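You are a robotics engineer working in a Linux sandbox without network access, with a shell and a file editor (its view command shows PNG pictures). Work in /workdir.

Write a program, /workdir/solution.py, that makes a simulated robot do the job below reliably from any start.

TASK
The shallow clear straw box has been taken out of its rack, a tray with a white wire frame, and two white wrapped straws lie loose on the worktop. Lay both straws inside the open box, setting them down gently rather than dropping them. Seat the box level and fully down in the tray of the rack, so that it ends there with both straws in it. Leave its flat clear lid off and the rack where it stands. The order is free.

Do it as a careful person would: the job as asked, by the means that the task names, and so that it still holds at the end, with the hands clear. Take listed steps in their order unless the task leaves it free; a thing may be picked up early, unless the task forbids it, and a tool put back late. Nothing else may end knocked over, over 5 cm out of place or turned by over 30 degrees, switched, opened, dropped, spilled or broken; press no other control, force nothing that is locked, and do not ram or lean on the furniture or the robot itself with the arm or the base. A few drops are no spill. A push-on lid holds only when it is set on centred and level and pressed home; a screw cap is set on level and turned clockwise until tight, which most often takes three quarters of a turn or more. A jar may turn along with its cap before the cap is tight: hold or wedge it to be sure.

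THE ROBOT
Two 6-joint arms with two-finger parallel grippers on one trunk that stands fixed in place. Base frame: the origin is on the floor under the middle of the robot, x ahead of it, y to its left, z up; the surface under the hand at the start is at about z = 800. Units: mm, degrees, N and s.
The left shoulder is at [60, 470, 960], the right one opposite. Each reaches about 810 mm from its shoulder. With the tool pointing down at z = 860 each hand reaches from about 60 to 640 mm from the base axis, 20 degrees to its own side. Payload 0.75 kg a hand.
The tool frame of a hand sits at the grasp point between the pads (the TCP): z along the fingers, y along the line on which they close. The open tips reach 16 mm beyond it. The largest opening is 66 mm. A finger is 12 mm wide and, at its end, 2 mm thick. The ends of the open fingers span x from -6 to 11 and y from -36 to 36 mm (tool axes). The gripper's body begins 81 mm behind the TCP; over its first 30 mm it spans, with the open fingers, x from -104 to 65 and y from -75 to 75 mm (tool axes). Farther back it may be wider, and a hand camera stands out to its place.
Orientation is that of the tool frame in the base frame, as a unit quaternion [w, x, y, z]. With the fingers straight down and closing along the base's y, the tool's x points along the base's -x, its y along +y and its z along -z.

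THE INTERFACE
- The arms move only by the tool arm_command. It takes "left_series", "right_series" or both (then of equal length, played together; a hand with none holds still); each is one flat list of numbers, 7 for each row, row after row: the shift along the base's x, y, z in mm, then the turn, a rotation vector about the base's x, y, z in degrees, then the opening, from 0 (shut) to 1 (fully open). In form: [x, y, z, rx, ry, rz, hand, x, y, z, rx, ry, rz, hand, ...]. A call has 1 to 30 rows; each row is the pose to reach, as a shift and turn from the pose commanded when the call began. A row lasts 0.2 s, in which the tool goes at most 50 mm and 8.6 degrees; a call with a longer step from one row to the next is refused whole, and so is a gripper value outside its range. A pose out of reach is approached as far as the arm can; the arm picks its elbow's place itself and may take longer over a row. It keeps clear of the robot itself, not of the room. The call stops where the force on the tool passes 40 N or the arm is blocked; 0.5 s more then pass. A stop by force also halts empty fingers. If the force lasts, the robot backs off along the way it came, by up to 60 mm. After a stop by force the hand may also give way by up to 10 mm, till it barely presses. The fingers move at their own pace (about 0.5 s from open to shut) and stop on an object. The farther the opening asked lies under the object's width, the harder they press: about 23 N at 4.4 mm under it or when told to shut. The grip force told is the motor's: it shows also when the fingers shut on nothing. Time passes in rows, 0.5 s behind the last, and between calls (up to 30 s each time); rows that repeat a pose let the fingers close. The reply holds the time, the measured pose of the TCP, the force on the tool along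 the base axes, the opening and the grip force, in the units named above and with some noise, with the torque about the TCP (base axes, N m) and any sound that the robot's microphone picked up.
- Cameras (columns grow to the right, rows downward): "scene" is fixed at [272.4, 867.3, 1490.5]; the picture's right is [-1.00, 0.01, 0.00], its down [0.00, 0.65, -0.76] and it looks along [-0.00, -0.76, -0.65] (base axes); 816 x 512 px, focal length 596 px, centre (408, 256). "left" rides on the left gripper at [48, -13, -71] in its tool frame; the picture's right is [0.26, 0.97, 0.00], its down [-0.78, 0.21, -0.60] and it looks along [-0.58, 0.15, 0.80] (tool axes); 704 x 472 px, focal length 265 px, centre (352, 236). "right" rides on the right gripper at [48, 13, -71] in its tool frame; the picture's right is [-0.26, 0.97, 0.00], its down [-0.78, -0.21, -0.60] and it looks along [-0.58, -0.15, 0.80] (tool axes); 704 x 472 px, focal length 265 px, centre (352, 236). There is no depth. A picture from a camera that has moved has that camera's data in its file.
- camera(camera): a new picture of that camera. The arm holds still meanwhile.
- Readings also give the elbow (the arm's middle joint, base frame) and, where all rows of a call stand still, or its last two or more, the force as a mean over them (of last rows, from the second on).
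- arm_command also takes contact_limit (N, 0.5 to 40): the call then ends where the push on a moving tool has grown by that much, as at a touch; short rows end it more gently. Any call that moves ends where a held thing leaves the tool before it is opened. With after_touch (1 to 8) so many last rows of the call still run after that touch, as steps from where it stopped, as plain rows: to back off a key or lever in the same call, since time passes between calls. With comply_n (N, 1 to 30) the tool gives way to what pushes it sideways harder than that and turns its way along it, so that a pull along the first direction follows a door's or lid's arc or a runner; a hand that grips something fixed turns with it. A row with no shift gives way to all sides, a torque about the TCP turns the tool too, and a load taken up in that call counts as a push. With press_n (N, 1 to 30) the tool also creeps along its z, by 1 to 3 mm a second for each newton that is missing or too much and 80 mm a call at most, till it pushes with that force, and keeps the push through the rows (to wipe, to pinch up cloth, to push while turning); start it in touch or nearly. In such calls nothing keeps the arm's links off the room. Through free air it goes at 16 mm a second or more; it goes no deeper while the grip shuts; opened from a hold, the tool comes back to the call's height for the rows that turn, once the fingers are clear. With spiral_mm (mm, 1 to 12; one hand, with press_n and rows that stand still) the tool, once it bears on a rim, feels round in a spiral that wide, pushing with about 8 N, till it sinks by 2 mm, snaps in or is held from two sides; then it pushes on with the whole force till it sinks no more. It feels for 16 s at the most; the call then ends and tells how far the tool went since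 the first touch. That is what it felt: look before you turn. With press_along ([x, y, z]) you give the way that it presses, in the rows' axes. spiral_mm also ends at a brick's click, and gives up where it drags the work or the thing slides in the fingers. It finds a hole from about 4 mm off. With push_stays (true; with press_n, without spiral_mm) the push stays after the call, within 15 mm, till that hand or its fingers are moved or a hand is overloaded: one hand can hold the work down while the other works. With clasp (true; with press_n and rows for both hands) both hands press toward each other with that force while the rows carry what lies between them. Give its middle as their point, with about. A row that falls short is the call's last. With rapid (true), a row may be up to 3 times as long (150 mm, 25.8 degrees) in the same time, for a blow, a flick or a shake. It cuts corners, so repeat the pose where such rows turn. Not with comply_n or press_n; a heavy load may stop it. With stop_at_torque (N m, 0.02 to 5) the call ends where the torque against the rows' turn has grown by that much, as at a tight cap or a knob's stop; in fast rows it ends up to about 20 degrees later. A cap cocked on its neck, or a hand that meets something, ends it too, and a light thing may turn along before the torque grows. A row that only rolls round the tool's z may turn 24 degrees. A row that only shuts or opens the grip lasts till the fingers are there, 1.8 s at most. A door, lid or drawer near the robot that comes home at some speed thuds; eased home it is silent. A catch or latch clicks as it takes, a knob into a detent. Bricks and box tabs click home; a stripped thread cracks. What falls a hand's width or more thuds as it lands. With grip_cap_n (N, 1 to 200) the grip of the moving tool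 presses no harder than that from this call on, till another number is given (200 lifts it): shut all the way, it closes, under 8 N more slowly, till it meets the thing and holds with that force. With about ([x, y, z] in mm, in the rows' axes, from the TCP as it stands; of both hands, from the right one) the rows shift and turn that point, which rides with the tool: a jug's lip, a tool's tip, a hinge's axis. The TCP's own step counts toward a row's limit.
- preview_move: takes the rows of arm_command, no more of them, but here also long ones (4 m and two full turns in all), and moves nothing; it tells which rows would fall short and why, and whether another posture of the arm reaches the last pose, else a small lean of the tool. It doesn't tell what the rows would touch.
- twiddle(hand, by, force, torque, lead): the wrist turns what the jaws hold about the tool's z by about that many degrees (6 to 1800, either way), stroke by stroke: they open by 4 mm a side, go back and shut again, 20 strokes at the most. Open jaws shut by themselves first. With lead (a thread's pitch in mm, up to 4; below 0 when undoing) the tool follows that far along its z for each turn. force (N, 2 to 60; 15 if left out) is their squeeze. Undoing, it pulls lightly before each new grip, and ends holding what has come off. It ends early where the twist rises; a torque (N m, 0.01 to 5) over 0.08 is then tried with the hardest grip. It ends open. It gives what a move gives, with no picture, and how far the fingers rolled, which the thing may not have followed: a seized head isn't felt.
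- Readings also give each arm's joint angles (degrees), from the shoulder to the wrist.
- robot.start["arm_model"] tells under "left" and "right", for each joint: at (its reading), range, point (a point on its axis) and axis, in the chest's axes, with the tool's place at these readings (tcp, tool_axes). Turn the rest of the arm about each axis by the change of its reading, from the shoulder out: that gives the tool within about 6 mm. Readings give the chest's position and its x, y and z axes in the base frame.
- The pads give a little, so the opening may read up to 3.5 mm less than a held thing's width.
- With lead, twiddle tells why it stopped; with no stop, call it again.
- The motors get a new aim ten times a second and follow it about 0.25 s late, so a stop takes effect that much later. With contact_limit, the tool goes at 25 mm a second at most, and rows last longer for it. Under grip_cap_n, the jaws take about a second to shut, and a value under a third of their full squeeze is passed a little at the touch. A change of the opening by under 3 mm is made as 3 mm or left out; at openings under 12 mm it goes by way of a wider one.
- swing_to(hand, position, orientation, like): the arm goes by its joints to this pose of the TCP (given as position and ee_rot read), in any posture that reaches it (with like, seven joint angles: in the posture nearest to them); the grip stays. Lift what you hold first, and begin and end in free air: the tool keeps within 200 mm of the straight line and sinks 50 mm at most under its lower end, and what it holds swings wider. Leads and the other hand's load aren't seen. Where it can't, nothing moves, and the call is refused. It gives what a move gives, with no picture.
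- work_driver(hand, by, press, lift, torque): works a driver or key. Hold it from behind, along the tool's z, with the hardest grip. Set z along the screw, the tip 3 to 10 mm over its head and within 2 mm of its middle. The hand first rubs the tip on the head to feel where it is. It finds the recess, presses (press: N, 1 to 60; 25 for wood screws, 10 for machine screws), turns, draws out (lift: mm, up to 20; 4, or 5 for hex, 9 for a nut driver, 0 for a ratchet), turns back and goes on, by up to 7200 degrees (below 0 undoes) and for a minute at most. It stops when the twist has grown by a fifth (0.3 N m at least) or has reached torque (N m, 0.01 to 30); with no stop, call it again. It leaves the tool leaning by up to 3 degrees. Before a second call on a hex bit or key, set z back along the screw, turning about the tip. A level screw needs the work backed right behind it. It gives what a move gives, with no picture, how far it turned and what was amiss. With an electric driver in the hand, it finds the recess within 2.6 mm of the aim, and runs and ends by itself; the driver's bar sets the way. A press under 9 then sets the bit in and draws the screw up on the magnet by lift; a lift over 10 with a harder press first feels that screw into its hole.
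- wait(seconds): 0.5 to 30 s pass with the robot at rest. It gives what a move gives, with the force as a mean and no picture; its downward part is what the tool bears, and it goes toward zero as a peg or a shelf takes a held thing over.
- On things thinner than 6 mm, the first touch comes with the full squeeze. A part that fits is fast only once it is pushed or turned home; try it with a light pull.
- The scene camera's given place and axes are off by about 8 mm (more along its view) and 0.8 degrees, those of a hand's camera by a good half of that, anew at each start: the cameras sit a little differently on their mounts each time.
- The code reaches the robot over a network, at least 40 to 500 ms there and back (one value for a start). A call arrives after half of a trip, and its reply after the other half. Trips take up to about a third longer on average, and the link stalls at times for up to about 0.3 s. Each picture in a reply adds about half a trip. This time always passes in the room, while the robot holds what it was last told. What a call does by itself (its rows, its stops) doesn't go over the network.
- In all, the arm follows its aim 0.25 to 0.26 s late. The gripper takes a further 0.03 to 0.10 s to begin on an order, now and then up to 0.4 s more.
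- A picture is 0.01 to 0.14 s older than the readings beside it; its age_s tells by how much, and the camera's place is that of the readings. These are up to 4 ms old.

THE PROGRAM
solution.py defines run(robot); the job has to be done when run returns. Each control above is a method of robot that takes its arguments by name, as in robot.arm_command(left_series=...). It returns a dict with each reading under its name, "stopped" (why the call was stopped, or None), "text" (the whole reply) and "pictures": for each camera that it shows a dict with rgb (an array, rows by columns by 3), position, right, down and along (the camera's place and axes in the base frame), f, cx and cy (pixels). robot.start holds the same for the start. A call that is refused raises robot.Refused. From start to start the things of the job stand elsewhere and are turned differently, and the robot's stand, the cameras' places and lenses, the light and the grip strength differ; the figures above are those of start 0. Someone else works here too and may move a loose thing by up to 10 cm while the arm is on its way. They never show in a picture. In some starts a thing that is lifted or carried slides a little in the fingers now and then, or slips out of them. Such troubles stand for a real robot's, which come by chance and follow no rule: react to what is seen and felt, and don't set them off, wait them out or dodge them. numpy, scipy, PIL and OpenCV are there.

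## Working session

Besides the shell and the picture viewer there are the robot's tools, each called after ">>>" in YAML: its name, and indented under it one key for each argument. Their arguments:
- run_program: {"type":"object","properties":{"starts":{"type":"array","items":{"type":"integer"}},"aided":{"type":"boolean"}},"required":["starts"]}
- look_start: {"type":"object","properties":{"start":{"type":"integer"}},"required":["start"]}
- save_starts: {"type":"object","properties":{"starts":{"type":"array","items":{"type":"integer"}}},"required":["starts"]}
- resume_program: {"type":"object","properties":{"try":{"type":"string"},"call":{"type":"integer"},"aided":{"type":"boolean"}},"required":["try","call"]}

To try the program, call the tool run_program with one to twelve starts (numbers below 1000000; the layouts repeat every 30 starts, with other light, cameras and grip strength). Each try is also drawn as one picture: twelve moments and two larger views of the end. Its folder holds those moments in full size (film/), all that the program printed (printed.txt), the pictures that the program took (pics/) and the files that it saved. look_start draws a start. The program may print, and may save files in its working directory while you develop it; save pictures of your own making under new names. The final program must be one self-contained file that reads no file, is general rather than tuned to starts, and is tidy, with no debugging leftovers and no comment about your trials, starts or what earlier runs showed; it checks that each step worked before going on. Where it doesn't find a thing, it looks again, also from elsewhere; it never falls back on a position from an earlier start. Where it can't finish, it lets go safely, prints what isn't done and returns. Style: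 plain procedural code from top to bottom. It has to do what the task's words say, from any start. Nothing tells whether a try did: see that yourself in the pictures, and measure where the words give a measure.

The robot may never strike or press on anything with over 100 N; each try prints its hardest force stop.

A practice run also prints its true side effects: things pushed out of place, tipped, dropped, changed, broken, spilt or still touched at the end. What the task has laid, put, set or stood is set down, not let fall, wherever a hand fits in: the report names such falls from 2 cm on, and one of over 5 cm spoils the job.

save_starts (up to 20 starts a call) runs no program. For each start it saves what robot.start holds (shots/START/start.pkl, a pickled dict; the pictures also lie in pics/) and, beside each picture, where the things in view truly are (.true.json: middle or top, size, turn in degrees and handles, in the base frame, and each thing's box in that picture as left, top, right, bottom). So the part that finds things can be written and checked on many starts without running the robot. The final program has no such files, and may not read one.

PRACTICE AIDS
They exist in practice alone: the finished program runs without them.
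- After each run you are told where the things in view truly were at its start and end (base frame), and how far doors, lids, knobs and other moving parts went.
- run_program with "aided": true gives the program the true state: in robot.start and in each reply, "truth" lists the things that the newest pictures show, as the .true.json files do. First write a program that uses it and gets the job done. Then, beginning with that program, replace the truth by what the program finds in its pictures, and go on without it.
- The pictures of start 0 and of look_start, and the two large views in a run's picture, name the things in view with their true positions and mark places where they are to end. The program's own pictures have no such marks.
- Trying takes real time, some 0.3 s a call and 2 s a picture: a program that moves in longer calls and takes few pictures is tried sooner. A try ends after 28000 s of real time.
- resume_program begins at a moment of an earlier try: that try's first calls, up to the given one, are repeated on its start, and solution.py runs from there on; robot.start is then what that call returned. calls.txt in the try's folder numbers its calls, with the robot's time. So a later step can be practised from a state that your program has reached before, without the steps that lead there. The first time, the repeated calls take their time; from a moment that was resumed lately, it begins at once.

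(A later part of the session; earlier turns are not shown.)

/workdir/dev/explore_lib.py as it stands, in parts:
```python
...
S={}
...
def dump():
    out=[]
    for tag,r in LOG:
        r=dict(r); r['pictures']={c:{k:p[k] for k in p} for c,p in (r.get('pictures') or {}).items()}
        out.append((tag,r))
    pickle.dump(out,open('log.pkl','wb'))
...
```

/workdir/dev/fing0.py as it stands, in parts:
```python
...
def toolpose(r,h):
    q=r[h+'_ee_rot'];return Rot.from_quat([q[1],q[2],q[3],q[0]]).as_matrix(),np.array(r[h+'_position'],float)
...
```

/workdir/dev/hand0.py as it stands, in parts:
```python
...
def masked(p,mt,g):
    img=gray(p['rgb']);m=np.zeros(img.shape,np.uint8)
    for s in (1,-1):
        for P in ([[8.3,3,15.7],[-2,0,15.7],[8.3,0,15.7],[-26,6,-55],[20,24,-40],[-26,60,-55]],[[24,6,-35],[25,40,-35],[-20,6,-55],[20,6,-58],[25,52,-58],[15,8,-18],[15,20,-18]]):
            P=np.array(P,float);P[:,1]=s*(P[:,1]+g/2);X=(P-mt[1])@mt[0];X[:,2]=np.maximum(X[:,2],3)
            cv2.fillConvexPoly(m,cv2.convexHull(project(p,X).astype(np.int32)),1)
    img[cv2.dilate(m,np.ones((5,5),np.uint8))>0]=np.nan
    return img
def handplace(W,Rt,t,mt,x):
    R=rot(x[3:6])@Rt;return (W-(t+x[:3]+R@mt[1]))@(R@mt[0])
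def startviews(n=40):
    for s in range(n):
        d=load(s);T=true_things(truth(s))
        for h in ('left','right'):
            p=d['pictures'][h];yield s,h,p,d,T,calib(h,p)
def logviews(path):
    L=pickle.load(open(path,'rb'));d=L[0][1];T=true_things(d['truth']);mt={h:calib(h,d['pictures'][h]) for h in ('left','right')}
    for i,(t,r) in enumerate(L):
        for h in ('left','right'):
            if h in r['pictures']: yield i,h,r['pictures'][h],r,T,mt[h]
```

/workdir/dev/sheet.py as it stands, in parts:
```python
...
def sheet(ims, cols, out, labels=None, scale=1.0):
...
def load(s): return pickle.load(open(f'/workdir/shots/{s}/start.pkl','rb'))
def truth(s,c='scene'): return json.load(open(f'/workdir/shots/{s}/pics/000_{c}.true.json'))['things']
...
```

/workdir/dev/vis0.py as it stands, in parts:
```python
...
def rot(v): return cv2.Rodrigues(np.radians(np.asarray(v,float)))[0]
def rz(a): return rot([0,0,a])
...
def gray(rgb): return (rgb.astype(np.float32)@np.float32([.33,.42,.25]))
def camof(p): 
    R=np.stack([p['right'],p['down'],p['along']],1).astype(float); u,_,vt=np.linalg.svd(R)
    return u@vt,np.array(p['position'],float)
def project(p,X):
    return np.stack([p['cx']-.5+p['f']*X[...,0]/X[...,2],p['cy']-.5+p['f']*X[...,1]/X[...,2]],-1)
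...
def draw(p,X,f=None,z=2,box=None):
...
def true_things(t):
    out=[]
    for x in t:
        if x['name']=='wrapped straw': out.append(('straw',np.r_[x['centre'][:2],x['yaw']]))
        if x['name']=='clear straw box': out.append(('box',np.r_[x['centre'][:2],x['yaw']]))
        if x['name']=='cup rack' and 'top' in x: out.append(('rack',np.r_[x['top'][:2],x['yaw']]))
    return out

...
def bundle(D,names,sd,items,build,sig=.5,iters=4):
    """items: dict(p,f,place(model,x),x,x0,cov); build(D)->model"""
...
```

View /workdir/dev/v.png

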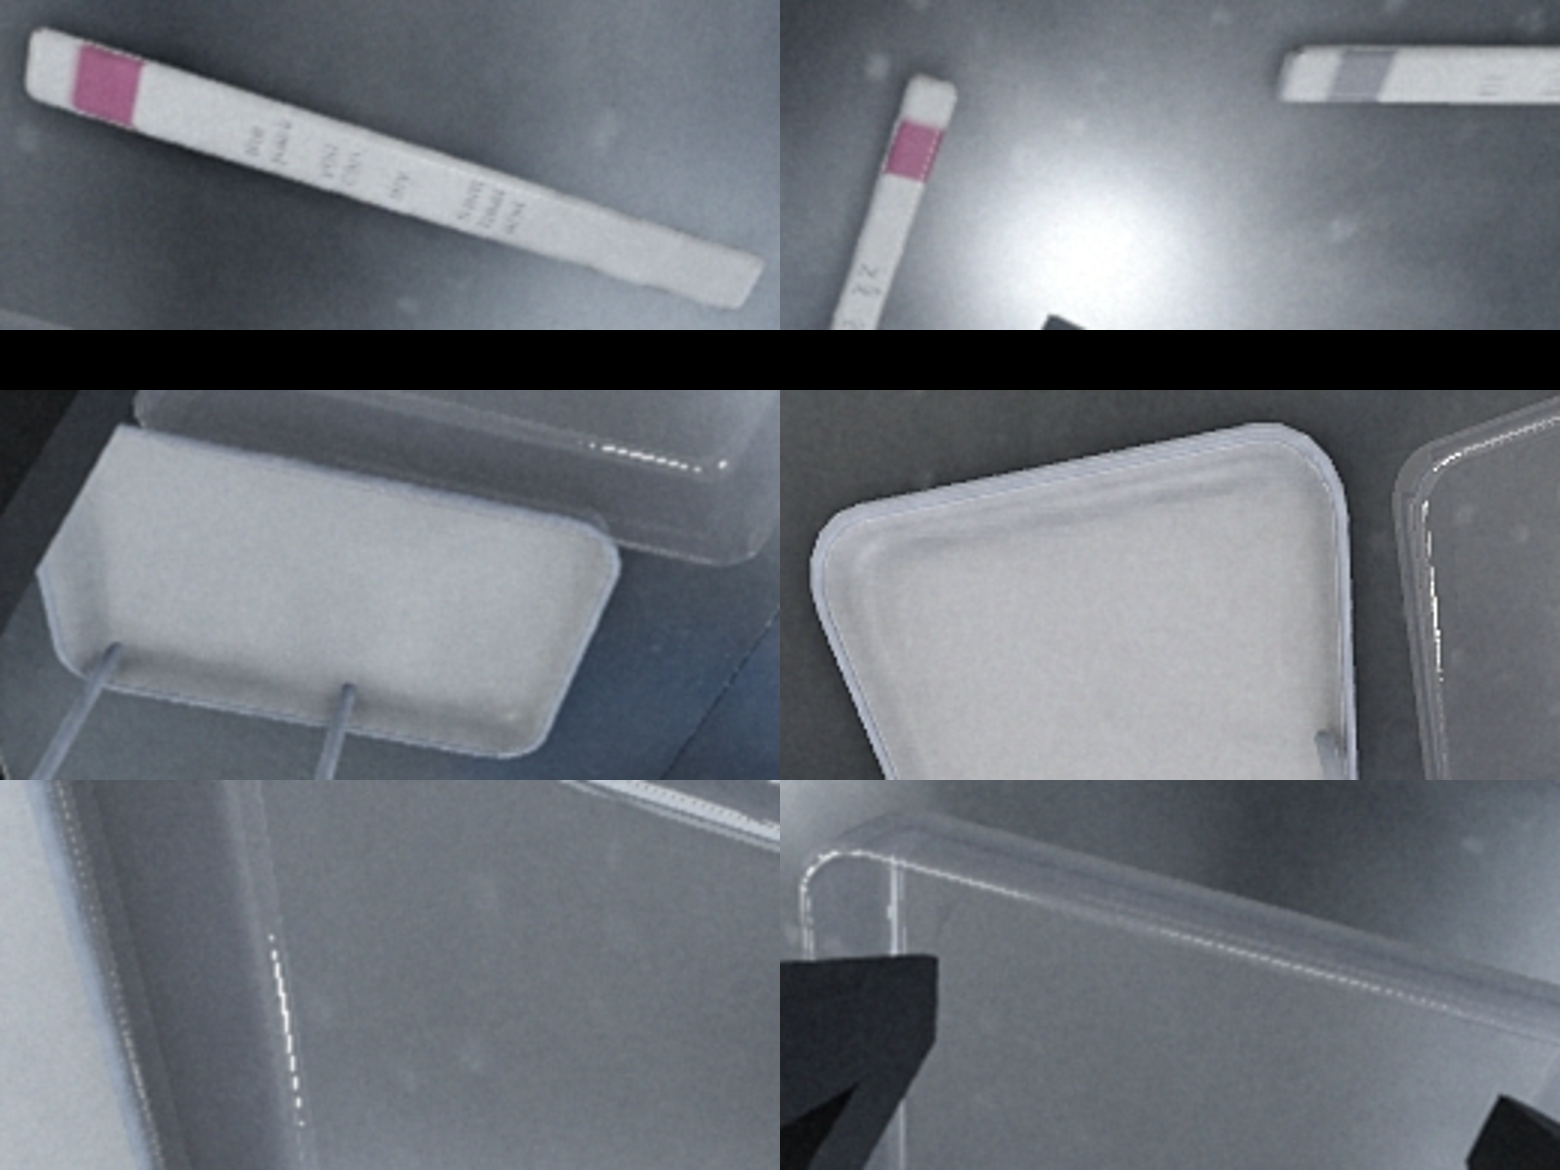

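```bash
cd /workdir; cat > dev/vis1.py <<'E'
import numpy as np, cv2
from scipy import ndimage
from scipy.spatial.transform import Rotation as Rot
from vis0 import rot,rz,gray,camof,project,draw,true_things,resid,bundle
STEP,RIDGE,ROD=0,1,2
# columns: a(3) b(3) drop(3) kind width flip slop chance
def line(a,b,kind,n,width=0.,flip=.5,slop=.4,chance=.8,drop=(0,0,0)):
    a,b=np.array(a,float),np.array(b,float)
    return [np.r_[a+(b-a)*i/n,a+(b-a)*(i+1)/n,drop,kind,width,flip,slop,chance] for i in range(n)]
def loop(hx,hy,r,z,kind,counts,drop=(0,0),**kw):
    out=[]
    for k in range(4):
        R=rz(90*k); u,v=(hx,hy) if k%2==0 else (hy,hx)
        out+=line(R@[u,-v+r,z],R@[u,v-r,z],kind,counts[k%2],drop=R@[drop[0],0,drop[1]],**kw)
        m=np.array([u-r+r*.7071*.985,v-r+r*.7071*.985,z]);t=np.array([-.7071,.7071,0])*r*.3
        if counts[2]: out+=line(R@(m-t),R@(m+t),kind,1,drop=R@[drop[0]*.7,drop[0]*.7,drop[1]],**kw)
    return out
DIM=dict(bx=59.,by=88.,bz=39.5,br=13.,fx=-2.,fz=-37.,tx=76.8,ty=99.8,tz=20.,tr=22.,ti=-4.,tb=-18.,px=-68.,p1=-14.,p2=88.,top=201.5,k0=-66.,k4=136.,kx=-4.,barx=-68.,sl=79.,sw=5.9,sz=5.5,sb=-5.,gx=54.,gy=83.,gz=4.)
def models(D=DIM):
    box=loop(D['bx'],D['by'],D['br'],D['bz'],RIDGE,(6,4,1),width=2.,flip=.4,slop=.35,chance=.7)
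    box+=loop(D['bx']+1,D['by']+1,D['br']+1,D['bz'],STEP,(4,3,0),drop=(D['fx'],D['fz']),flip=.6,slop=1.,chance=.5)
    rack=loop(D['tx'],D['ty'],D['tr'],D['tz'],STEP,(6,4,1),drop=(D['ti'],D['tb']),flip=.6,slop=.5)
    for y in (D['p1'],D['p2']): rack+=line([D['px'],y,30],[D['px'],y,D['top']-10],ROD,5,6.,.7,chance=.7)
    rack+=line([D['barx'],D['k0']+18,D['top']],[D['barx'],D['k4']-18,D['top']],ROD,5,7.5,.7,chance=.7)
    for y in np.linspace(D['k0'],D['k4'],5): rack+=line([D['barx']+18,y,D['top']],[D['kx']-9,y,D['top']],ROD,2,7.,.7,chance=.7)
    a,b,z=D['sw'],D['sl'],D['sz'];kw=dict(drop=(0,0,D['sb']),flip=.4,chance=.9)
    straw=line([a,-b+3,z],[a,b-3,z],STEP,4,slop=.6,**kw)+line([-a,b-3,z],[-a,-b+3,z],STEP,4,slop=.6,**kw)+line([4,b,z],[-4,b,z],STEP,1,**kw)+line([-4,-b,z],[4,-b,z],STEP,1,**kw)
    return dict(box=np.array(box),rack=np.array(rack),straw=np.array(straw))
def world(segs,q):
    P=segs[:,:6].reshape(-1,2,3);P=np.concatenate([P,P+segs[:,None,6:9]],1)
    return P@rz(q[2]).T+[q[0],q[1],800.]
def outer(X):
    n=np.cross(X[:,0],X[:,1]);return (n*X[:,2]).sum(1)<-1e-6
def pickv(X,low): return np.where(low[:,None,None],X[:,2:],X[:,:2])
def grain(img):
    d=cv2.GaussianBlur(img,(0,0),.9);d=np.abs(d[1:]-d[:-1]);return np.nanpercentile(d,35)*2.2*2.3
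def peaks(img,noise,a,b,segs,half,reach,P=10):
    h=.5;win=max(reach,20);pad=int(min(half.max(),40)+5)
    offs=np.arange(-win-pad,win+pad+h/2,h)
    t=b-a;ln=np.linalg.norm(t,axis=1);n=np.stack([t[:,1],-t[:,0]],1)/ln[:,None];K=12
    s=(np.arange(K)+.5)/K
    Q=(a[:,None,None]+t[:,None,None]*s[None,:,None,None]+n[:,None,None]*offs[None,None,:,None]).astype(np.float32).reshape(-1,len(offs),2)
    pr=cv2.remap(img,Q,None,cv2.INTER_LINEAR,borderMode=cv2.BORDER_CONSTANT,borderValue=np.nan).reshape(len(a),K,-1).mean(1)
    d1=ndimage.gaussian_filter1d(pr,.9/h,order=1,axis=1,truncate=3)/h*2.3
    out=np.zeros((len(a),P));gain=np.zeros((len(a),P));seen=np.zeros(len(a),bool)
    for i in range(len(a)):
        kind,flip=segs[i,9],segs[i,11]
        if kind==STEP: r=np.maximum(-d1[i],d1[i]*flip)
        else:
            w=max(half[i],1.1)
            l=np.interp(offs-w,offs,d1[i]);g=-np.interp(offs+w,offs,d1[i])
            if kind==RIDGE: r=np.maximum(l+g,-flip*(l+g))/2-.15*np.abs(l-g)
            else: r=np.sqrt(np.abs(l*g))*np.where((l>0)&(g>0),1,flip)
        r=r/(noise/np.sqrt(np.clip(ln[i]/3,1,K))+.25)
        ok=np.isfinite(r)&(np.abs(offs)<=win);seen[i]=ok[len(offs)//2-2:len(offs)//2+3].all()
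        r=np.where(ok,r,np.inf)
        k=np.nonzero((r[1:-1]>r[:-2])&(r[1:-1]>=r[2:])&ok[1:-1]&(r[1:-1]>1))[0]+1
        st=r[k];rivals=np.clip(st[None]/st[:,None],0,1)**3
        g=1/(.2/st**2+.004+(rivals.sum(1)-1)/max(ok.sum()*h,20))
        keep=np.argsort(-g*(np.abs(offs[k])<=reach))[:P];k=k[keep]
        out[i,:len(k)]=offs[k]+h*.5*(r[k-1]-r[k+1])/(r[k-1]-2*r[k]+r[k+1]);gain[i,:len(k)]=g[keep]
    return out,gain,seen
def associate(J,off,gain,mean,cov,sig,beam=400,seed=0):
    n,d=J.shape
    mu=mean[None].copy();C=cov[None].copy();sc=np.zeros(1);pick=np.full((1,n),-1)
    order=np.argsort(-np.log1p(gain.max(1))*np.random.default_rng(seed).uniform(.3,1,n))
    for i in order:
        if not gain[i].any(): continue
        CJ=C@J[i];S=CJ@J[i]+sig[i]**2;m=mu@J[i]
        e=off[i][None]-m[:,None]
        L=gain[i]*np.exp(-.5*e*e/S[:,None])/np.sqrt(2*np.pi*S)[:,None]
        L=np.c_[L,np.ones(len(L))]
        sure=S<2*sig[i]**2+.5
        L[sure]=np.where(L[sure]==L[sure].max(1,keepdims=True),L[sure].sum(1,keepdims=True),0)
        tot=(sc[:,None]+np.log(L+1e-300)).ravel()
        k=np.argsort(-tot)[:beam];k=k[tot[k]>tot[k[0]]-25]
        h,j=np.divmod(k,L.shape[1]);hit=j<off.shape[1]
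        jj=np.minimum(j,off.shape[1]-1)
        K=CJ[h]/S[h,None]*hit[:,None]
        mu=mu[h]+K*e[h,jj][:,None];C=C[h]-K[:,:,None]*CJ[h][:,None,:];sc=tot[k];pick=pick[h];pick[:,i]=np.where(hit,j,-1)
    return mu[0],C[0],sc[0],pick[0]
def fit1(p,img,noise,place,segs,x0,cov,x,rounds,seed=0):
    Ci=np.linalg.inv(cov);H=np.zeros_like(cov)
    for it in range(rounds):
        X=place(x);low=outer(X);X=pickv(X,low)
        ok=(X[...,2]>15).all(1);X=np.where(ok[:,None,None],X,[[0,0,1],[1,0,1]])
        uv=project(p,X);ln=np.linalg.norm(uv[:,1]-uv[:,0],axis=1)
        mid=uv.mean(1);ok&=(ln>2.5)&(np.abs(mid[:,0]-p['cx'])<p['cx']+10)&(np.abs(mid[:,1]-p['cy'])<p['cy']+10)
        idx=np.nonzero(ok)[0]
        if len(idx)==0: return None
        t=(uv[:,1]-uv[:,0])[idx];nn=np.stack([t[:,1],-t[:,0]],1)/ln[idx,None]
        J=np.stack([((project(p,pickv(place(x+.01*e),low)[idx]).mean(1)-mid[idx])*nn).sum(1)/.01 for e in np.eye(len(x))],1)
        Cs=np.linalg.inv(Ci+H/(400 if it==1 else 40));m0=Cs@Ci@(x0-x)
        spread=np.sqrt(np.einsum('ij,jk,ik->i',J,Cs,J))
        reach=int(np.clip(3*spread.max()+np.abs(J@m0).max()*(it==0),6,60))
        ppm=p['f']/X[idx].mean(1)[:,2]*np.sqrt(1+(((mid[idx]-[p['cx'],p['cy']])*nn).sum(1)/p['f'])**2)
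        off,gain,seen=peaks(img,noise,uv[idx,0],uv[idx,1],segs[idx],segs[idx,10]/2*ppm,reach)
        ch=segs[idx,13];gain=gain*(ch/(1-ch))[:,None]
        sg=np.sqrt(.25**2+(segs[idx,12]*ppm*np.where(low[idx],2,1))**2+(.09*spread)**2)
        mu,_,sc,pick=associate(J,off,gain,m0,Cs,sg,400 if it<2 else 60,seed)
        m=pick>=0;o=off[np.arange(len(idx)),pick][m];Jm=J[m];dx=mu
        for _ in range(4):
            ww=1/sg[m]**2/(1+((o-Jm@dx)/(2*sg[m]))**2);H=Jm.T@(Jm*ww[:,None])
            C=np.linalg.inv(Ci+H);dx=C@(Jm.T@(ww*o)+Ci@(x0-x))
        x=x+dx
    e=(off-(J@dx)[:,None])/sg[:,None]
    ev=np.zeros(len(segs));ev[idx]=seen*np.log((1-ch)*(1+(gain*np.exp(-.5*e*e)).sum(1)/(2.5*sg)))
    pts=mid[idx][m]+nn[m]*o[:,None]
    return dict(x=x,C=C,score=ev.sum()-.5*(x-x0)@Ci@(x-x0),ev=ev,idx=idx[m],pts=pts,nn=nn[m],res=o-Jm@dx,seen=idx[seen],low=low,sg=sg[m])
def fit(p,img,place,segs,x0,cov,tries=3,rounds=4):
    noise=grain(img);rng=np.random.default_rng(1);out=[]
    for k in range(tries):
        f=fit1(p,img,noise,place,segs,x0,cov,x0+(k>0)*.6*np.linalg.cholesky(cov)@rng.normal(size=len(x0)),rounds,k)
        if f: out.append(f)
    f=max(out,key=lambda f:f['score']);f['all']=[round(g['score']) for g in out]
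    return f
E
cat > dev/cal3.py <<'E'
import sys; sys.path.insert(0,'dev')
from hand0 import *
import vis1
from vis1 import models,world,fit,pickv,DIM
D=dict(DIM)
V=list(startviews())+list(logviews('runs/005_start7/log.pkl'))
def Wof(M,T,x): return np.vstack([world(M[k],q+x[6+3*j:9+3*j]) for j,(k,q) in enumerate(T)])
osd=[.35,.35,.35]*4
names=['bx','by','bz','br','fx','fz','tx','ty','tz','tr','ti','tb','px','p1','p2','top','k0','k4','barx','sl','sw','sz','sb']
for rnd in range(2):
    M=models(D);items=[]
    def add(p,img,pl,cov,T,tag,r=None,tries=3):
        f=fit(p,img,lambda x:pl(M,x),np.vstack([M[k] for k,q in T]),np.zeros(18),cov,tries)
        items.append(dict(p=p,f=f,place=lambda M,x:pickv(pl(M,x),f['low']),x=f['x'],x0=np.zeros(18),cov=cov,tag=tag,r=r))
    for s in range(40):
        p=load(s)['pictures']['scene'];T=true_things(truth(s));R0,c0=camof(p)
        pl=lambda M,x,T=T,R0=R0,c0=c0:(Wof(M,T,x)-c0-x[:3])@(rot(x[3:6])@R0)
        add(p,gray(p['rgb']),pl,np.diag([8,8,8,.6,.6,.6]+osd)**2,T,(s,'scene'),None,1)
    for s,h,p,r,T,mt in V:
        Rt,t=toolpose(r,h)
        pl=lambda M,x,T=T,Rt=Rt,t=t,mt=mt:handplace(Wof(M,T,x),Rt,t,mt,x)
        add(p,masked(p,mt,r[h+'_opening']),pl,np.diag([5,5,4,2.5,2.5,3]+osd)**2,T,(s,h),r)
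    D,med,sd=bundle(D,names,[5]*len(names),items,models,iters=2)
    print({k:round(float(v),2) for k,v in D.items()},med,flush=True)
for i,v in enumerate(items):
    if i>=40 and (v['tag'][0]<8 or i>119):print(v['tag'],v['x'][:6].round(1),v['f']['all'],len(v['f']['idx']),len(v['f']['seen']),v['f']['res'].std().round(2),v['r'][v['tag'][1]+'_joint angles'])
X=np.array([v['x'][:6] for v in items]);print(X[:40].mean(0).round(1),X[:40].std(0).round(1));print(X[40:120:2].mean(0).round(1),X[40:120:2].std(0).round(1));print(X[41:120:2].mean(0).round(1),X[41:120:2].std(0).round(1))
pickle.dump(D,open('dev/D.pkl','wb'))
M=models(D)
ims=[draw(v['p'],v['place'](M,v['x']),v['f'],1) for v in (items[41],items[43],items[-3],items[-7],items[-11],items[-15])]
sheet(ims,3,'dev/v.png')
E
export OMP_NUM_THREADS=1 OPENBLAS_NUM_THREADS=1; time timeout 560 python3 dev/cal3.py
```

```text
{'bx': 58.98, 'by': 88.01, 'bz': 40.89, 'br': 12.3, 'fx': -1.55, 'fz': -38.22, 'tx': 77.72, 'ty': 100.8, 'tz': 21.24, 'tr': 23.26, 'ti': -4.57, 'tb': -19.36, 'px': -68.34, 'p1': -14.23, 'p2': 87.88, 'top': 202.3, 'k0': -65.84, 'k4': 136.49, 'kx': -4.0, 'barx': -68.37, 'sl': 79.38, 'sw': 6.08, 'sz': 6.75, 'sb': -4.45, 'gx': 54.0, 'gy': 83.0, 'gz': 4.0} 0.3169140718277996
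{'bx': 58.95, 'by': 87.92, 'bz': 41.04, 'br': 11.82, 'fx': -1.11, 'fz': -39.28, 'tx': 78.29, 'ty': 101.37, 'tz': 21.48, 'tr': 24.16, 'ti': -4.8, 'tb': -20.45, 'px': -68.53, 'p1': -14.49, 'p2': 87.46, 'top': 202.39, 'k0': -65.64, 'k4': 136.3, 'kx': -4.0, 'barx': -68.58, 'sl': 79.28, 'sw': 5.94, 'sz': 6.31, 'sb': -2.57, 'gx': 54.0, 'gy': 83.0, 'gz': 4.0} 0.30165318275070874
(0, 'left') [-4.5 -4.5 -0.4 -2.5 -2.6  1. ] [145, 145, 144] 55 63 0.47 [37.2, -5.9, 0.0, 82.5, 0.1, 104.0, 37.1]
(0, 'right') [-3.1 -1.3  0.4 -0.5 -1.2 -0.4] [113, 97, 101] 59 65 0.84 [57.2, 53.2, 0.0, 10.8, 0.0, 116.6, 57.1]
(1, 'left') [-0.6 -2.   0.3 -1.4 -0.7 -2.4] [123, 122, 123] 47 47 0.95 [52.4, 19.0, 0.0, 70.7, -0.1, 91.0, 52.2]
(1, 'right') [ 1.3  5.4 -1.8 -2.  -5.1  0.7] [84, 113, 110] 64 70 0.95 [41.8, 12.3, 0.0, 80.5, 0.2, 87.9, 41.6]
(2, 'left') [ 0.1  1.3  0.6 -0.2  0.6 -2.4] [138, 136, 136] 49 50 0.7 [49.5, 2.8, 0.0, 80.0, 0.0, 97.9, 49.3]
(2, 'right') [-1.7 -0.2 -5.1 -0.5 -3.7 -4.4] [129, 134, 134] 54 57 0.71 [61.6, 27.3, 0.0, 45.7, 0.0, 107.7, 61.6]
(3, 'left') [ 3.6  3.2  0.   1.5 -0.4 -0.8] [76, 76, 76] 28 28 0.67 [34.2, 8.8, 0.0, 80.9, 0.0, 91.1, 34.0]
(3, 'right') [-5.2  4.3  3.9  3.4  2.6 -2.3] [167, 165, 165] 78 86 0.68 [61.3, 24.7, 0.0, 49.9, 0.0, 106.2, 61.3]
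(4, 'left') [-1.3  2.2  0.2 -1.5  1.7 -1.3] [101, 101, 100] 37 37 0.71 [49.6, 3.2, 0.0, 80.5, 0.1, 97.0, 49.5]
(4, 'right') [ 3.   0.1  1.7 -1.9 -0.8  2. ] [91, 107, 112] 65 66 0.87 [51.0, 12.2, 0.0, 80.7, 0.0, 87.8, 51.0]
(5, 'left') [-2.8 -3.4  1.8 -2.2  0.9 -1. ] [176, 175, 173] 60 60 1.03 [60.6, 18.4, 0.0, 63.2, 0.0, 99.2, 60.5]
(5, 'right') [-1.6  3.1  4.2  2.6  0.6 -2.6] [175, 173, 173] 78 82 0.79 [49.8, 5.8, 0.0, 70.6, 0.0, 104.3, 49.7]
(6, 'left') [-6.2 -5.9  3.1 -4.9  1.4 -7.6] [144, 144, 144] 50 50 0.6 [49.0, -1.5, 0.0, 81.1, 0.1, 101.0, 49.0]
(6, 'right') [ 1.3 -7.   2.2  0.2  1.5 -5.9] [156, 150, 156] 62 68 0.7 [62.3, 32.0, 0.0, 38.7, 0.0, 110.1, 62.2]
(7, 'left') [ 2.8  9.8  0.5  0.3  3.2 -1.1] [139, 139, 139] 49 49 0.59 [49.3, 1.8, 0.0, 74.5, 0.1, 104.3, 49.2]
(7, 'right') [ 4.6  2.1 -2.2 -4.6 -6.5  1. ] [83, 71, 85] 45 48 0.85 [54.1, 28.0, 0.0, 56.7, 0.3, 96.0, 53.9]
(0, 'left') [ 2.8  9.8  0.5  0.3  3.2 -1.1] [139, 139, 139] 49 49 0.59 [49.3, 1.8, 0.0, 74.5, 0.1, 104.3, 49.2]
(0, 'right') [ 4.6  2.1 -2.2 -4.6 -6.5  1. ] [83, 71, 85] 45 48 0.85 [54.1, 28.0, 0.0, 56.7, 0.3, 96.0, 53.9]
(3, 'left') [ 0.3  9.7  0.8  0.4  2.4 -1.1] [138, 139, 138] 61 60 0.71 [51.6, 28.5, 0.0, 53.0, 0.1, 98.7, 51.4]
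(5, 'left') [ 0.9  9.6  1.   0.5  2.6 -1.2] [141, 141, 141] 60 61 0.73 [51.6, 30.6, 0.0, 49.5, 0.0, 99.6, 51.4]
(7, 'left') [-0.2  9.1  1.   0.6  2.3 -1.2] [111, 111, 111] 51 50 1.02 [51.4, 30.8, 0.0, 49.2, 0.1, 99.9, 51.5]
(9, 'left') [ 0.8  9.2  0.6  0.6  2.5 -1.2] [138, 138, 138] 60 60 0.67 [51.4, 30.8, 0.0, 49.5, 0.1, 100.4, 51.5]
(11, 'left') [ 1.1  9.1  0.4  0.4  2.8 -0.7] [107, 107, 108] 43 44 1.3 [50.3, 27.3, 0.0, 68.7, 0.0, 85.8, 50.4]
(13, 'left') [ 3.6  9.7  2.1 -0.   4.  -0.4] [84, 85, 84] 37 37 0.81 [50.0, 26.9, 0.0, 77.9, -0.1, 74.7, 49.7]
(15, 'left') [ 4.8  8.9  4.2  0.7  4.8 -0.9] [86, 89, 90] 43 42 1.09 [49.9, 26.9, 0.0, 78.6, 1.8, 74.9, 4.7]
(17, 'left') [ 1.7  7.7  2.7  1.   3.  -0.8] [138, 139, 138] 56 59 0.99 [47.0, 31.0, 0.0, 70.1, 1.6, 78.5, -43.5]
(19, 'left') [ 4.6  7.   3.2  0.9  4.  -1.1] [138, 122, 138] 58 63 0.88 [44.8, 28.1, 0.0, 68.9, 0.2, 85.4, -45.6]
(21, 'left') [ 2.1  6.8  0.8  1.2  3.2 -0.3] [84, 85, 86] 44 47 0.77 [50.9, 16.2, 0.0, 82.2, -2.5, 82.4, 6.2]
(23, 'left') [ 1.  10.4  0.6  0.7  2.6 -0.5] [119, 119, 119] 50 50 1.01 [57.6, 16.3, 0.0, 82.1, -1.9, 81.7, 57.8]
(25, 'left') [-2.6  8.6  1.  -0.1  2.  -0.5] [140, 139, 140] 51 58 0.59 [42.6, 22.3, 0.0, 73.7, 0.7, 86.3, -92.0]
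(37, 'right') [10.2 -0.9 -3.4 -2.9 -3.9 -0.5] [67, 71, 21] 56 66 1.07 [53.4, 8.1, 0.0, 78.1, 0.1, 93.8, 52.8]
(39, 'right') [ 4.8 -3.6  8.2 -4.  -6.8  0.7] [83, 39, 89] 54 59 0.72 [53.4, 9.5, 0.0, 76.0, 0.1, 94.4, 53.4]
(41, 'right') [ 5.8 -4.1  4.2 -3.5 -6.5  0.5] [89, 36, 69] 58 61 0.97 [53.4, 9.5, 0.0, 76.0, 0.1, 94.4, 53.4]
(43, 'right') [11.8  2.2 -4.7 -5.2 -5.4  1.2] [83, 85, 86] 48 53 0.76 [44.7, 5.5, 0.0, 82.8, 0.1, 93.2, 0.1]
(45, 'right') [11.2 -4.2 -4.3 -0.8 -7.1  1.2] [99, 101, 94] 58 67 0.73 [66.4, 5.1, 0.0, 80.2, -1.4, 94.4, 65.8]
(47, 'right') [  5.2  -4.2 -10.4  -4.3  -7.3   1.7] [152, 152, 152] 88 101 0.78 [44.2, -2.2, 0.0, 92.0, 0.7, 92.1, -45.4]
[ 1.1  1.   2.  -0.1  0.1 -0.1] [7.2 7.4 7.3 0.4 0.5 0.4]
[-1.1  1.1  1.  -1.3  0.5 -0.5] [3.1 3.8 1.5 1.8 1.5 3.2]
[ 0.5 -0.9 -1.7  0.2 -1.  -0.4] [3.5 5.4 4.9 2.6 2.4 2.6]
real	1m24.055s
user	1m23.803s
sys	0m1.019s
```

```bash
cd /workdir; python3 - <<'E'
s=open('dev/vis1.py').read()
a=s.index("DIM=dict(");b=s.index("def world(")
s=s[:a]+'''DIM=dict(bx=59.,by=88.,bz=40.,br=12.5,fx=-1.5,fz=-38.,tx=75.5,ty=98.5,tz=19.,tr=21.,trr=1.5,ti=-4.,tb=-17.,px=-68.4,pxt=-68.4,p1=-14.,p2=88.,p1t=-14.,p2t=88.,top=202.,k0=-66.,k1=-15.,k2=35.,k3=86.,k4=136.,kx=-4.,barx=-68.4,barx2=-68.4,top2=202.,kz=202.,kz0=202.,ke=202.,ke0=202.,sl=78.,sw=4.8,sz=4.8,sb=-3.5,sr=1.2,rp=3.,rb=3.8,rk=3.5,bias=0.)
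def rod(a,b,n,r): return line(a,b,STEP,n,r,.7,.3,.65)+line(b,a,STEP,n,r,.7,.3,.65)
def models(D=DIM):
    box=loop(D['bx'],D['by'],D['br'],D['bz'],RIDGE,(6,4,1),width=0,flip=.4,slop=.35,chance=.7)
    box+=loop(60,89,D['br']+1,39.5,STEP,(4,3,0),drop=(D['fx'],D['fz']),flip=.6,slop=1.,chance=.5)
    rack=loop(D['tx'],D['ty'],D['tr'],D['tz'],STEP,(6,4,1),drop=(D['ti'],D['tb']),flip=.6,slop=.4,width=D['trr'])
    for y in ('p1','p2'): rack+=rod([D['px'],D[y],30],[D['pxt'],D[y+'t'],190],3,D['rp'])
    rack+=rod([D['barx'],-48,D['top']],[D['barx2'],118,D['top2']],4,D['rb'])
    for j in range(5):
        e=j in(0,4);y=D['k%d'%j]
        rack+=rod([-50,y,D['ke0' if e else 'kz0']],[-13,y,D['ke' if e else 'kz']],1,D['rb' if e else 'rk'])
    a,b,z=D['sw'],D['sl'],D['sz'];kw=dict(drop=(0,0,D['sb']),flip=.4,chance=.9,width=D['sr'])
    straw=line([a,-b+3,z],[a,b-3,z],STEP,4,slop=.6,**kw)+line([-a,b-3,z],[-a,-b+3,z],STEP,4,slop=.6,**kw)+line([4,b,z],[-4,b,z],STEP,1,**kw)+line([-4,-b,z],[4,-b,z],STEP,1,**kw)
    return dict(box=np.array(box),rack=np.array(rack),straw=np.array(straw),bias=D['bias'])
'''+s[b:]
s=s.replace("def pickv(X,low): return np.where(low[:,None,None],X[:,2:],X[:,:2])","""def pickv(X,low,segs,bias=0):
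    X=np.where(low[:,None,None],X[:,2:],X[:,:2]);n=np.cross(X[:,1],X[:,0]);n/=np.linalg.norm(n,axis=1)[:,None]
    return X+n[:,None]*(segs[:,10]+bias*(segs[:,9]==STEP)*X[:,:,2].mean(1)/400)[:,None,None]""")
s=s.replace("X=pickv(X,low)","X=pickv(X,low,segs,BIAS[0])").replace("pickv(place(x+.01*e),low)","pickv(place(x+.01*e),low,segs,BIAS[0])").replace("segs[idx,10]/2*ppm","1.*ppm").replace("STEP,RIDGE,ROD=0,1,2","STEP,RIDGE,ROD=0,1,2\nBIAS=[0.]")
open('dev/vis1.py','w').write(s)
s=open('dev/cal3.py').read()
s=s.replace("place=lambda M,x:pickv(pl(M,x),f['low'])","place=lambda M,x:pickv(pl(M,x),f['low'],np.vstack([M[k] for k,q in T]),M['bias'])")
s=s.replace("for rnd in range(2):\n    M=models(D)","names=[k for k in D if k not in('kx',)]\nfor rnd in range(3):\n    vis1.BIAS[0]=D['bias'];M=models(D)")
s=s.replace("[5]*len(names)","[.7]*len(names)").replace("iters=2","iters=1").replace("tries=3","tries=2")
s=s.replace("v['tag'][0]<8 or i>119","v['tag'][0]<4 or i>119")
open('dev/cal3.py','w').write(s)
E
export OMP_NUM_THREADS=1 OPENBLAS_NUM_THREADS=1; time timeout 560 python3 dev/cal3.py | cut -c1-700
```

```text
{'bx': 58.92, 'by': 87.88, 'bz': 40.24, 'br': 12.08, 'fx': -1.38, 'fz': -38.77, 'tx': 75.47, 'ty': 98.45, 'tz': 18.77, 'tr': 21.06, 'trr': 1.25, 'ti': -4.24, 'tb': -16.83, 'px': -68.75, 'pxt': -68.46, 'p1': -14.1, 'p2': 87.71, 'p1t': -14.08, 'p2t': 87.96, 'top': 201.66, 'k0': -65.83, 'k1': -15.03, 'k2': 35.04, 'k3': 86.1, 'k4': 136.09, 'kx': -4.0, 'barx': -68.39, 'barx2': -68.66, 'top2': 201.54, 'kz': 201.81, 'kz0': 201.5, 'ke': 201.41, 'ke0': 201.63, 'sl': 78.4, 'sw': 4.88, 'sz': 4.59, 'sb': -4.67, 'sr': 1.2, 'rp': 3.06, 'rb': 3.77, 'rk': 3.43, 'bias': -0.02} 0.37527965647144157
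{'bx': 58.86, 'by': 87.82, 'bz': 40.23, 'br': 11.81, 'fx': -1.23, 'fz': -40.0, 'tx': 75.64, 'ty': 98.53, 'tz': 18.41, 'tr': 21.26, 'trr': 1.04, 'ti': -4.51, 'tb': -17.03, 'px': -68.95, 'pxt': -68.65, 'p1': -14.0, 'p2': 87.52, 'p1t': -14.31, 'p2t': 87.64, 'top': 201.03, 'k0': -65.58, 'k1': -14.98, 'k2': 35.15, 'k3': 86.09, 'k4': 136.18, 'kx': -4.0, 'barx': -68.56, 'barx2': -68.88, 'top2': 201.06, 'kz': 201.27, 'kz0': 201.47, 'ke': 201.35, 'ke0': 201.14, 'sl': 78.62, 'sw': 4.87, 'sz': 4.54, 'sb': -5.94, 'sr': 1.05, 'rp': 3.1, 'rb': 3.76, 'rk': 3.38, 'bias': -0.04} 0.35958121017898126
{'bx': 58.84, 'by': 87.79, 'bz': 40.18, 'br': 11.67, 'fx': -1.0, 'fz': -41.25, 'tx': 75.84, 'ty': 98.66, 'tz': 18.21, 'tr': 21.42, 'trr': 0.81, 'ti': -4.83, 'tb': -17.32, 'px': -69.19, 'pxt': -68.71, 'p1': -14.07, 'p2': 87.22, 'p1t': -14.4, 'p2t': 87.27, 'top': 200.6, 'k0': -65.65, 'k1': -15.06, 'k2': 35.13, 'k3': 85.86, 'k4': 136.17, 'kx': -4.0, 'barx': -68.58, 'barx2': -69.01, 'top2': 200.68, 'kz': 200.64, 'kz0': 201.41, 'ke': 200.92, 'ke0': 200.85, 'sl': 78.61, 'sw': 4.69, 'sz': 4.36, 'sb': -7.27, 'sr': 0.68, 'rp': 3.16, 'rb': 3.78, 'rk': 3.35, 'bias': -0.05} 0.35291214221480033
(0, 'left') [-4.9  0.7 -3.2 -3.3 -3.7  0.4] [101, 105] 53 67 0.62 [37.2, -5.9, 0.0, 82.5, 0.1, 104.0, 37.1]
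(0, 'right') [-1.1 -0.9 -1.3 -0.4 -0.6 -0.5] [113, 98] 63 70 0.59 [57.2, 53.2, 0.0, 10.8, 0.0, 116.6, 57.1]
(1, 'left') [-0.5  0.9 -4.5 -2.4 -2.5 -1.7] [100, 96] 47 51 0.73 [52.4, 19.0, 0.0, 70.7, -0.1, 91.0, 52.2]
(1, 'right') [ 2.8  5.2 -2.4 -1.7 -4.4  0.4] [109, 106] 63 75 0.59 [41.8, 12.3, 0.0, 80.5, 0.2, 87.9, 41.6]
(2, 'left') [ 0.3  4.1 -4.3 -1.   0.4 -2.4] [118, 111] 48 50 0.69 [49.5, 2.8, 0.0, 80.0, 0.0, 97.9, 49.3]
(2, 'right') [ 1.1  6.8 -2.9 -2.4 -3.4 -3.6] [121, 113] 50 58 0.79 [61.6, 27.3, 0.0, 45.7, 0.0, 107.7, 61.6]
(3, 'left') [ 7.7  2.9  2.3  1.9  0.2 -1.2] [60, 61] 27 28 0.74 [34.2, 8.8, 0.0, 80.9, 0.0, 91.1, 34.0]
(3, 'right') [-4.8  1.8 -0.4  3.8  2.1 -1.6] [152, 152] 80 91 0.6 [61.3, 24.7, 0.0, 49.9, 0.0, 106.2, 61.3]
(0, 'left') [-1.3  2.7  5.   1.6  2.5 -0.8] [93, 97] 48 50 0.85 [49.3, 1.8, 0.0, 74.5, 0.1, 104.3, 49.2]
(0, 'right') [ 4.6 -2.  -2.6 -3.2 -5.9  1.2] [90, 90] 47 50 0.77 [54.1, 28.0, 0.0, 56.7, 0.3, 96.0, 53.9]
(3, 'left') [ 1.3  2.9  0.7  2.3  2.6 -1.1] [101, 82] 56 61 0.67 [51.6, 28.5, 0.0, 53.0, 0.1, 98.7, 51.4]
(5, 'left') [-5.8  6.6  1.5  1.3  2.6 -0.3] [93, 66] 52 63 1.0 [51.6, 30.6, 0.0, 49.5, 0.0, 99.6, 51.4]
(7, 'left') [-9.4  8.9 -1.1  0.7  1.6 -0.4] [91, 89] 50 51 0.86 [51.4, 30.8, 0.0, 49.2, 0.1, 99.9, 51.5]
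(9, 'left') [-8.3  7.7 -0.5  1.   1.8 -0.3] [106, 91] 56 62 0.76 [51.4, 30.8, 0.0, 49.5, 0.1, 100.4, 51.5]
(11, 'left') [-8.9  7.9  3.8  0.6  1.7  0.2] [87, 86] 45 48 0.97 [50.3, 27.3, 0.0, 68.7, 0.0, 85.8, 50.4]
(13, 'left') [-7.2  3.5 11.3  3.7  3.8  0.8] [86, 87] 43 44 1.3 [50.0, 26.9, 0.0, 77.9, -0.1, 74.7, 49.7]
(15, 'left') [-0.7 -3.6 -5.3  2.   2.5  0.1] [53, 58] 35 43 1.47 [49.9, 26.9, 0.0, 78.6, 1.8, 74.9, 4.7]
(17, 'left') [-0.3  8.4 -2.  -0.4  3.1 -0.5] [117, 121] 54 62 0.82 [47.0, 31.0, 0.0, 70.1, 1.6, 78.5, -43.5]
(19, 'left') [ 3.7  9.6 -4.5 -1.1  3.5 -1.1] [102, 112] 56 63 0.81 [44.8, 28.1, 0.0, 68.9, 0.2, 85.4, -45.6]
(21, 'left') [-1.9 -3.   3.4  2.9  5.  -1.5] [62, 62] 38 47 1.08 [50.9, 16.2, 0.0, 82.2, -2.5, 82.4, 6.2]
(23, 'left') [ 0.9  6.4  0.2  2.1  2.5 -0.2] [95, 95] 47 50 1.2 [57.6, 16.3, 0.0, 82.1, -1.9, 81.7, 57.8]
(25, 'left') [ 3.6  8.  -0.2 -0.1  3.4 -1.3] [110, 122] 57 58 1.21 [42.6, 22.3, 0.0, 73.7, 0.7, 86.3, -92.0]
(37, 'right') [ 3.4  4.   0.7 -5.2 -7.2  1.2] [105, 103] 65 73 1.0 [53.4, 8.1, 0.0, 78.1, 0.1, 93.8, 52.8]
(39, 'right') [ 3.4  3.  -0.4 -4.8 -7.2  0.1] [102, 99] 56 61 0.87 [53.4, 9.5, 0.0, 76.0, 0.1, 94.4, 53.4]
(41, 'right') [ 7.2 -5.6 -3.2 -3.  -6.2  0.2] [101, 100] 60 68 0.8 [53.4, 9.5, 0.0, 76.0, 0.1, 94.4, 53.4]
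(43, 'right') [ 7.5  7.9  3.9 -5.8 -4.7  0.3] [62, 45] 41 57 0.73 [44.7, 5.5, 0.0, 82.8, 0.1, 93.2, 0.1]
(45, 'right') [ 4.   4.5 -3.6 -3.2 -8.5  0.8] [101, 109] 62 72 0.63 [66.4, 5.1, 0.0, 80.2, -1.4, 94.4, 65.8]
(47, 'right') [ 6.5 -0.7 -0.1 -5.9 -5.5  0.6] [151, 133] 80 104 0.73 [44.2, -2.2, 0.0, 92.0, 0.7, 92.1, -45.4]
[ 1.8 -1.7 -1.7  0.   0.2  0. ] [8.4 6.8 9.3 0.5 0.5 0.4]
[-0.5  0.8 -2.1 -1.5  0.4 -0.5] [4.2 5.3 5.4 2.2 1.6 3.1]
[ 0.7 -1.1 -1.9  0.3 -0.9 -0.3] [3.6 4.8 4.3 2.2 2.2 2.5]
real	1m30.242s
user	1m30.867s
sys	0m0.738s
```

```bash
cd /workdir; python3 - <<'E'
s=open('dev/vis1.py').read()
s=s.replace("(n*X[:,2]).sum(1)<-1e-6","(n*X[:,2]).sum(1)>1e-6").replace("n=np.cross(X[:,1],X[:,0]);n/=","n=np.cross(X[:,0],X[:,1]);n/=")
s=s.replace("if kind==STEP: r=np.maximum(-d1[i],d1[i]*flip)","if kind==STEP: r=np.maximum(d1[i],-d1[i]*flip)")
open('dev/vis1.py','w').write(s)
E
export OMP_NUM_THREADS=1 OPENBLAS_NUM_THREADS=1; time timeout 560 python3 dev/cal3.py | cut -c1-700 | tail -30
```

```text
(0, 'right') [ 0.3 -1.4 -0.8 -0.4 -0.2 -0.4] [167, 167] 62 69 0.49 [57.2, 53.2, 0.0, 10.8, 0.0, 116.6, 57.1]
(1, 'left') [-3.1 -2.9 -2.1 -1.2 -1.4 -2.3] [139, 138] 46 48 0.5 [52.4, 19.0, 0.0, 70.7, -0.1, 91.0, 52.2]
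(1, 'right') [ 2.5  6.3 -2.9 -2.  -4.2  0.1] [188, 189] 69 75 0.68 [41.8, 12.3, 0.0, 80.5, 0.2, 87.9, 41.6]
(2, 'left') [ 1.3  0.7 -0.  -0.   0.9 -2.5] [151, 151] 48 48 0.45 [49.5, 2.8, 0.0, 80.0, 0.0, 97.9, 49.3]
(2, 'right') [ 4.  -0.8  0.4 -0.3 -1.8 -4.8] [184, 184] 55 59 0.39 [61.6, 27.3, 0.0, 45.7, 0.0, 107.7, 61.6]
(3, 'left') [ 1.3  1.3 -0.8  1.9 -1.  -0.7] [101, 101] 27 27 0.24 [34.2, 8.8, 0.0, 80.9, 0.0, 91.1, 34.0]
(3, 'right') [-6.9  3.2  3.3  3.8  2.3 -2.2] [213, 211] 79 89 0.56 [61.3, 24.7, 0.0, 49.9, 0.0, 106.2, 61.3]
(0, 'left') [ 0.2  5.2 -0.4  1.1  2.7 -1.1] [159, 159] 45 45 0.45 [49.3, 1.8, 0.0, 74.5, 0.1, 104.3, 49.2]
(0, 'right') [ 5.1  1.7 -2.4 -4.1 -6.2  0.4] [106, 110] 47 48 0.64 [54.1, 28.0, 0.0, 56.7, 0.3, 96.0, 53.9]
(3, 'left') [ 1.5  7.6 -1.3  1.   2.7 -1. ] [190, 190] 55 56 0.26 [51.6, 28.5, 0.0, 53.0, 0.1, 98.7, 51.4]
(5, 'left') [ 1.9  7.3 -1.3  1.1  2.8 -1.1] [200, 200] 56 58 0.22 [51.6, 30.6, 0.0, 49.5, 0.0, 99.6, 51.4]
(7, 'left') [ 1.1  7.1 -1.3  1.1  2.6 -1.1] [179, 179] 47 47 0.24 [51.4, 30.8, 0.0, 49.2, 0.1, 99.9, 51.5]
(9, 'left') [ 1.5  7.3 -1.4  1.1  2.6 -1.1] [213, 213] 58 58 0.24 [51.4, 30.8, 0.0, 49.5, 0.1, 100.4, 51.5]
(11, 'left') [-2.4  5.7 -4.2  1.8  1.3 -0.5] [137, 138] 42 43 0.47 [50.3, 27.3, 0.0, 68.7, 0.0, 85.8, 50.4]
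(13, 'left') [ 0.2  6.5 -3.4  1.9  2.  -0.1] [114, 114] 37 37 0.53 [50.0, 26.9, 0.0, 77.9, -0.1, 74.7, 49.7]
(15, 'left') [ 2.7  7.9 -0.1  0.8  3.5 -0.5] [116, 116] 43 42 0.69 [49.9, 26.9, 0.0, 78.6, 1.8, 74.9, 4.7]
(17, 'left') [ 0.9  7.3 -0.4  0.9  2.8 -0.6] [160, 159] 51 59 0.51 [47.0, 31.0, 0.0, 70.1, 1.6, 78.5, -43.5]
(19, 'left') [ 0.2  6.9 -0.1  0.7  2.6 -0.6] [174, 173] 52 64 0.41 [44.8, 28.1, 0.0, 68.9, 0.2, 85.4, -45.6]
(21, 'left') [ 1.1  6.7 -1.3  1.2  2.8 -0.3] [128, 128] 43 46 0.55 [50.9, 16.2, 0.0, 82.2, -2.5, 82.4, 6.2]
(23, 'left') [ 1.4  8.4 -1.3  1.3  2.6 -0.3] [141, 141] 49 50 0.45 [57.6, 16.3, 0.0, 82.1, -1.9, 81.7, 57.8]
(25, 'left') [-1.1  6.5 -0.   0.6  2.5 -0.5] [202, 199] 57 59 0.33 [42.6, 22.3, 0.0, 73.7, 0.7, 86.3, -92.0]
(37, 'right') [ 4.6  2.7 -1.7 -4.7 -7.2  0.5] [121, 17] 62 69 0.81 [53.4, 8.1, 0.0, 78.1, 0.1, 93.8, 52.8]
(39, 'right') [ 7.3  1.2 -3.3 -4.3 -6.4  0.3] [119, 117] 46 54 0.64 [53.4, 9.5, 0.0, 76.0, 0.1, 94.4, 53.4]
(41, 'right') [ 3.4  4.2 -4.8 -4.9 -7.3  0.6] [110, 50] 54 65 0.73 [53.4, 9.5, 0.0, 76.0, 0.1, 94.4, 53.4]
(43, 'right') [ 5.8 -0.2 -4.7 -5.2 -6.1  0.9] [113, 114] 49 57 0.56 [44.7, 5.5, 0.0, 82.8, 0.1, 93.2, 0.1]
(45, 'right') [ 9.2  4.5 -1.4 -3.3 -7.4  0.9] [145, 146] 59 71 0.62 [66.4, 5.1, 0.0, 80.2, -1.4, 94.4, 65.8]
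(47, 'right') [ 9.1  0.4 -1.6 -6.  -5.5  1.1] [255, 256] 86 104 0.57 [44.2, -2.2, 0.0, 92.0, 0.7, 92.1, -45.4]
[-1.2 -0.4  1.6 -0.  -0.  -0.1] [6.2 7.  7.  0.4 0.4 0.4]
[-1.6 -0.8 -0.  -0.9  0.3 -0.5] [2.6 3.9 1.1 1.8 1.6 3.2]
[ 0.4  0.8 -0.8 -0.2 -1.  -0.3] [3.3 3.8 2.2 2.2 2.3 2.5]
real	1m29.178s
user	1m29.863s
sys	0m0.702s
```

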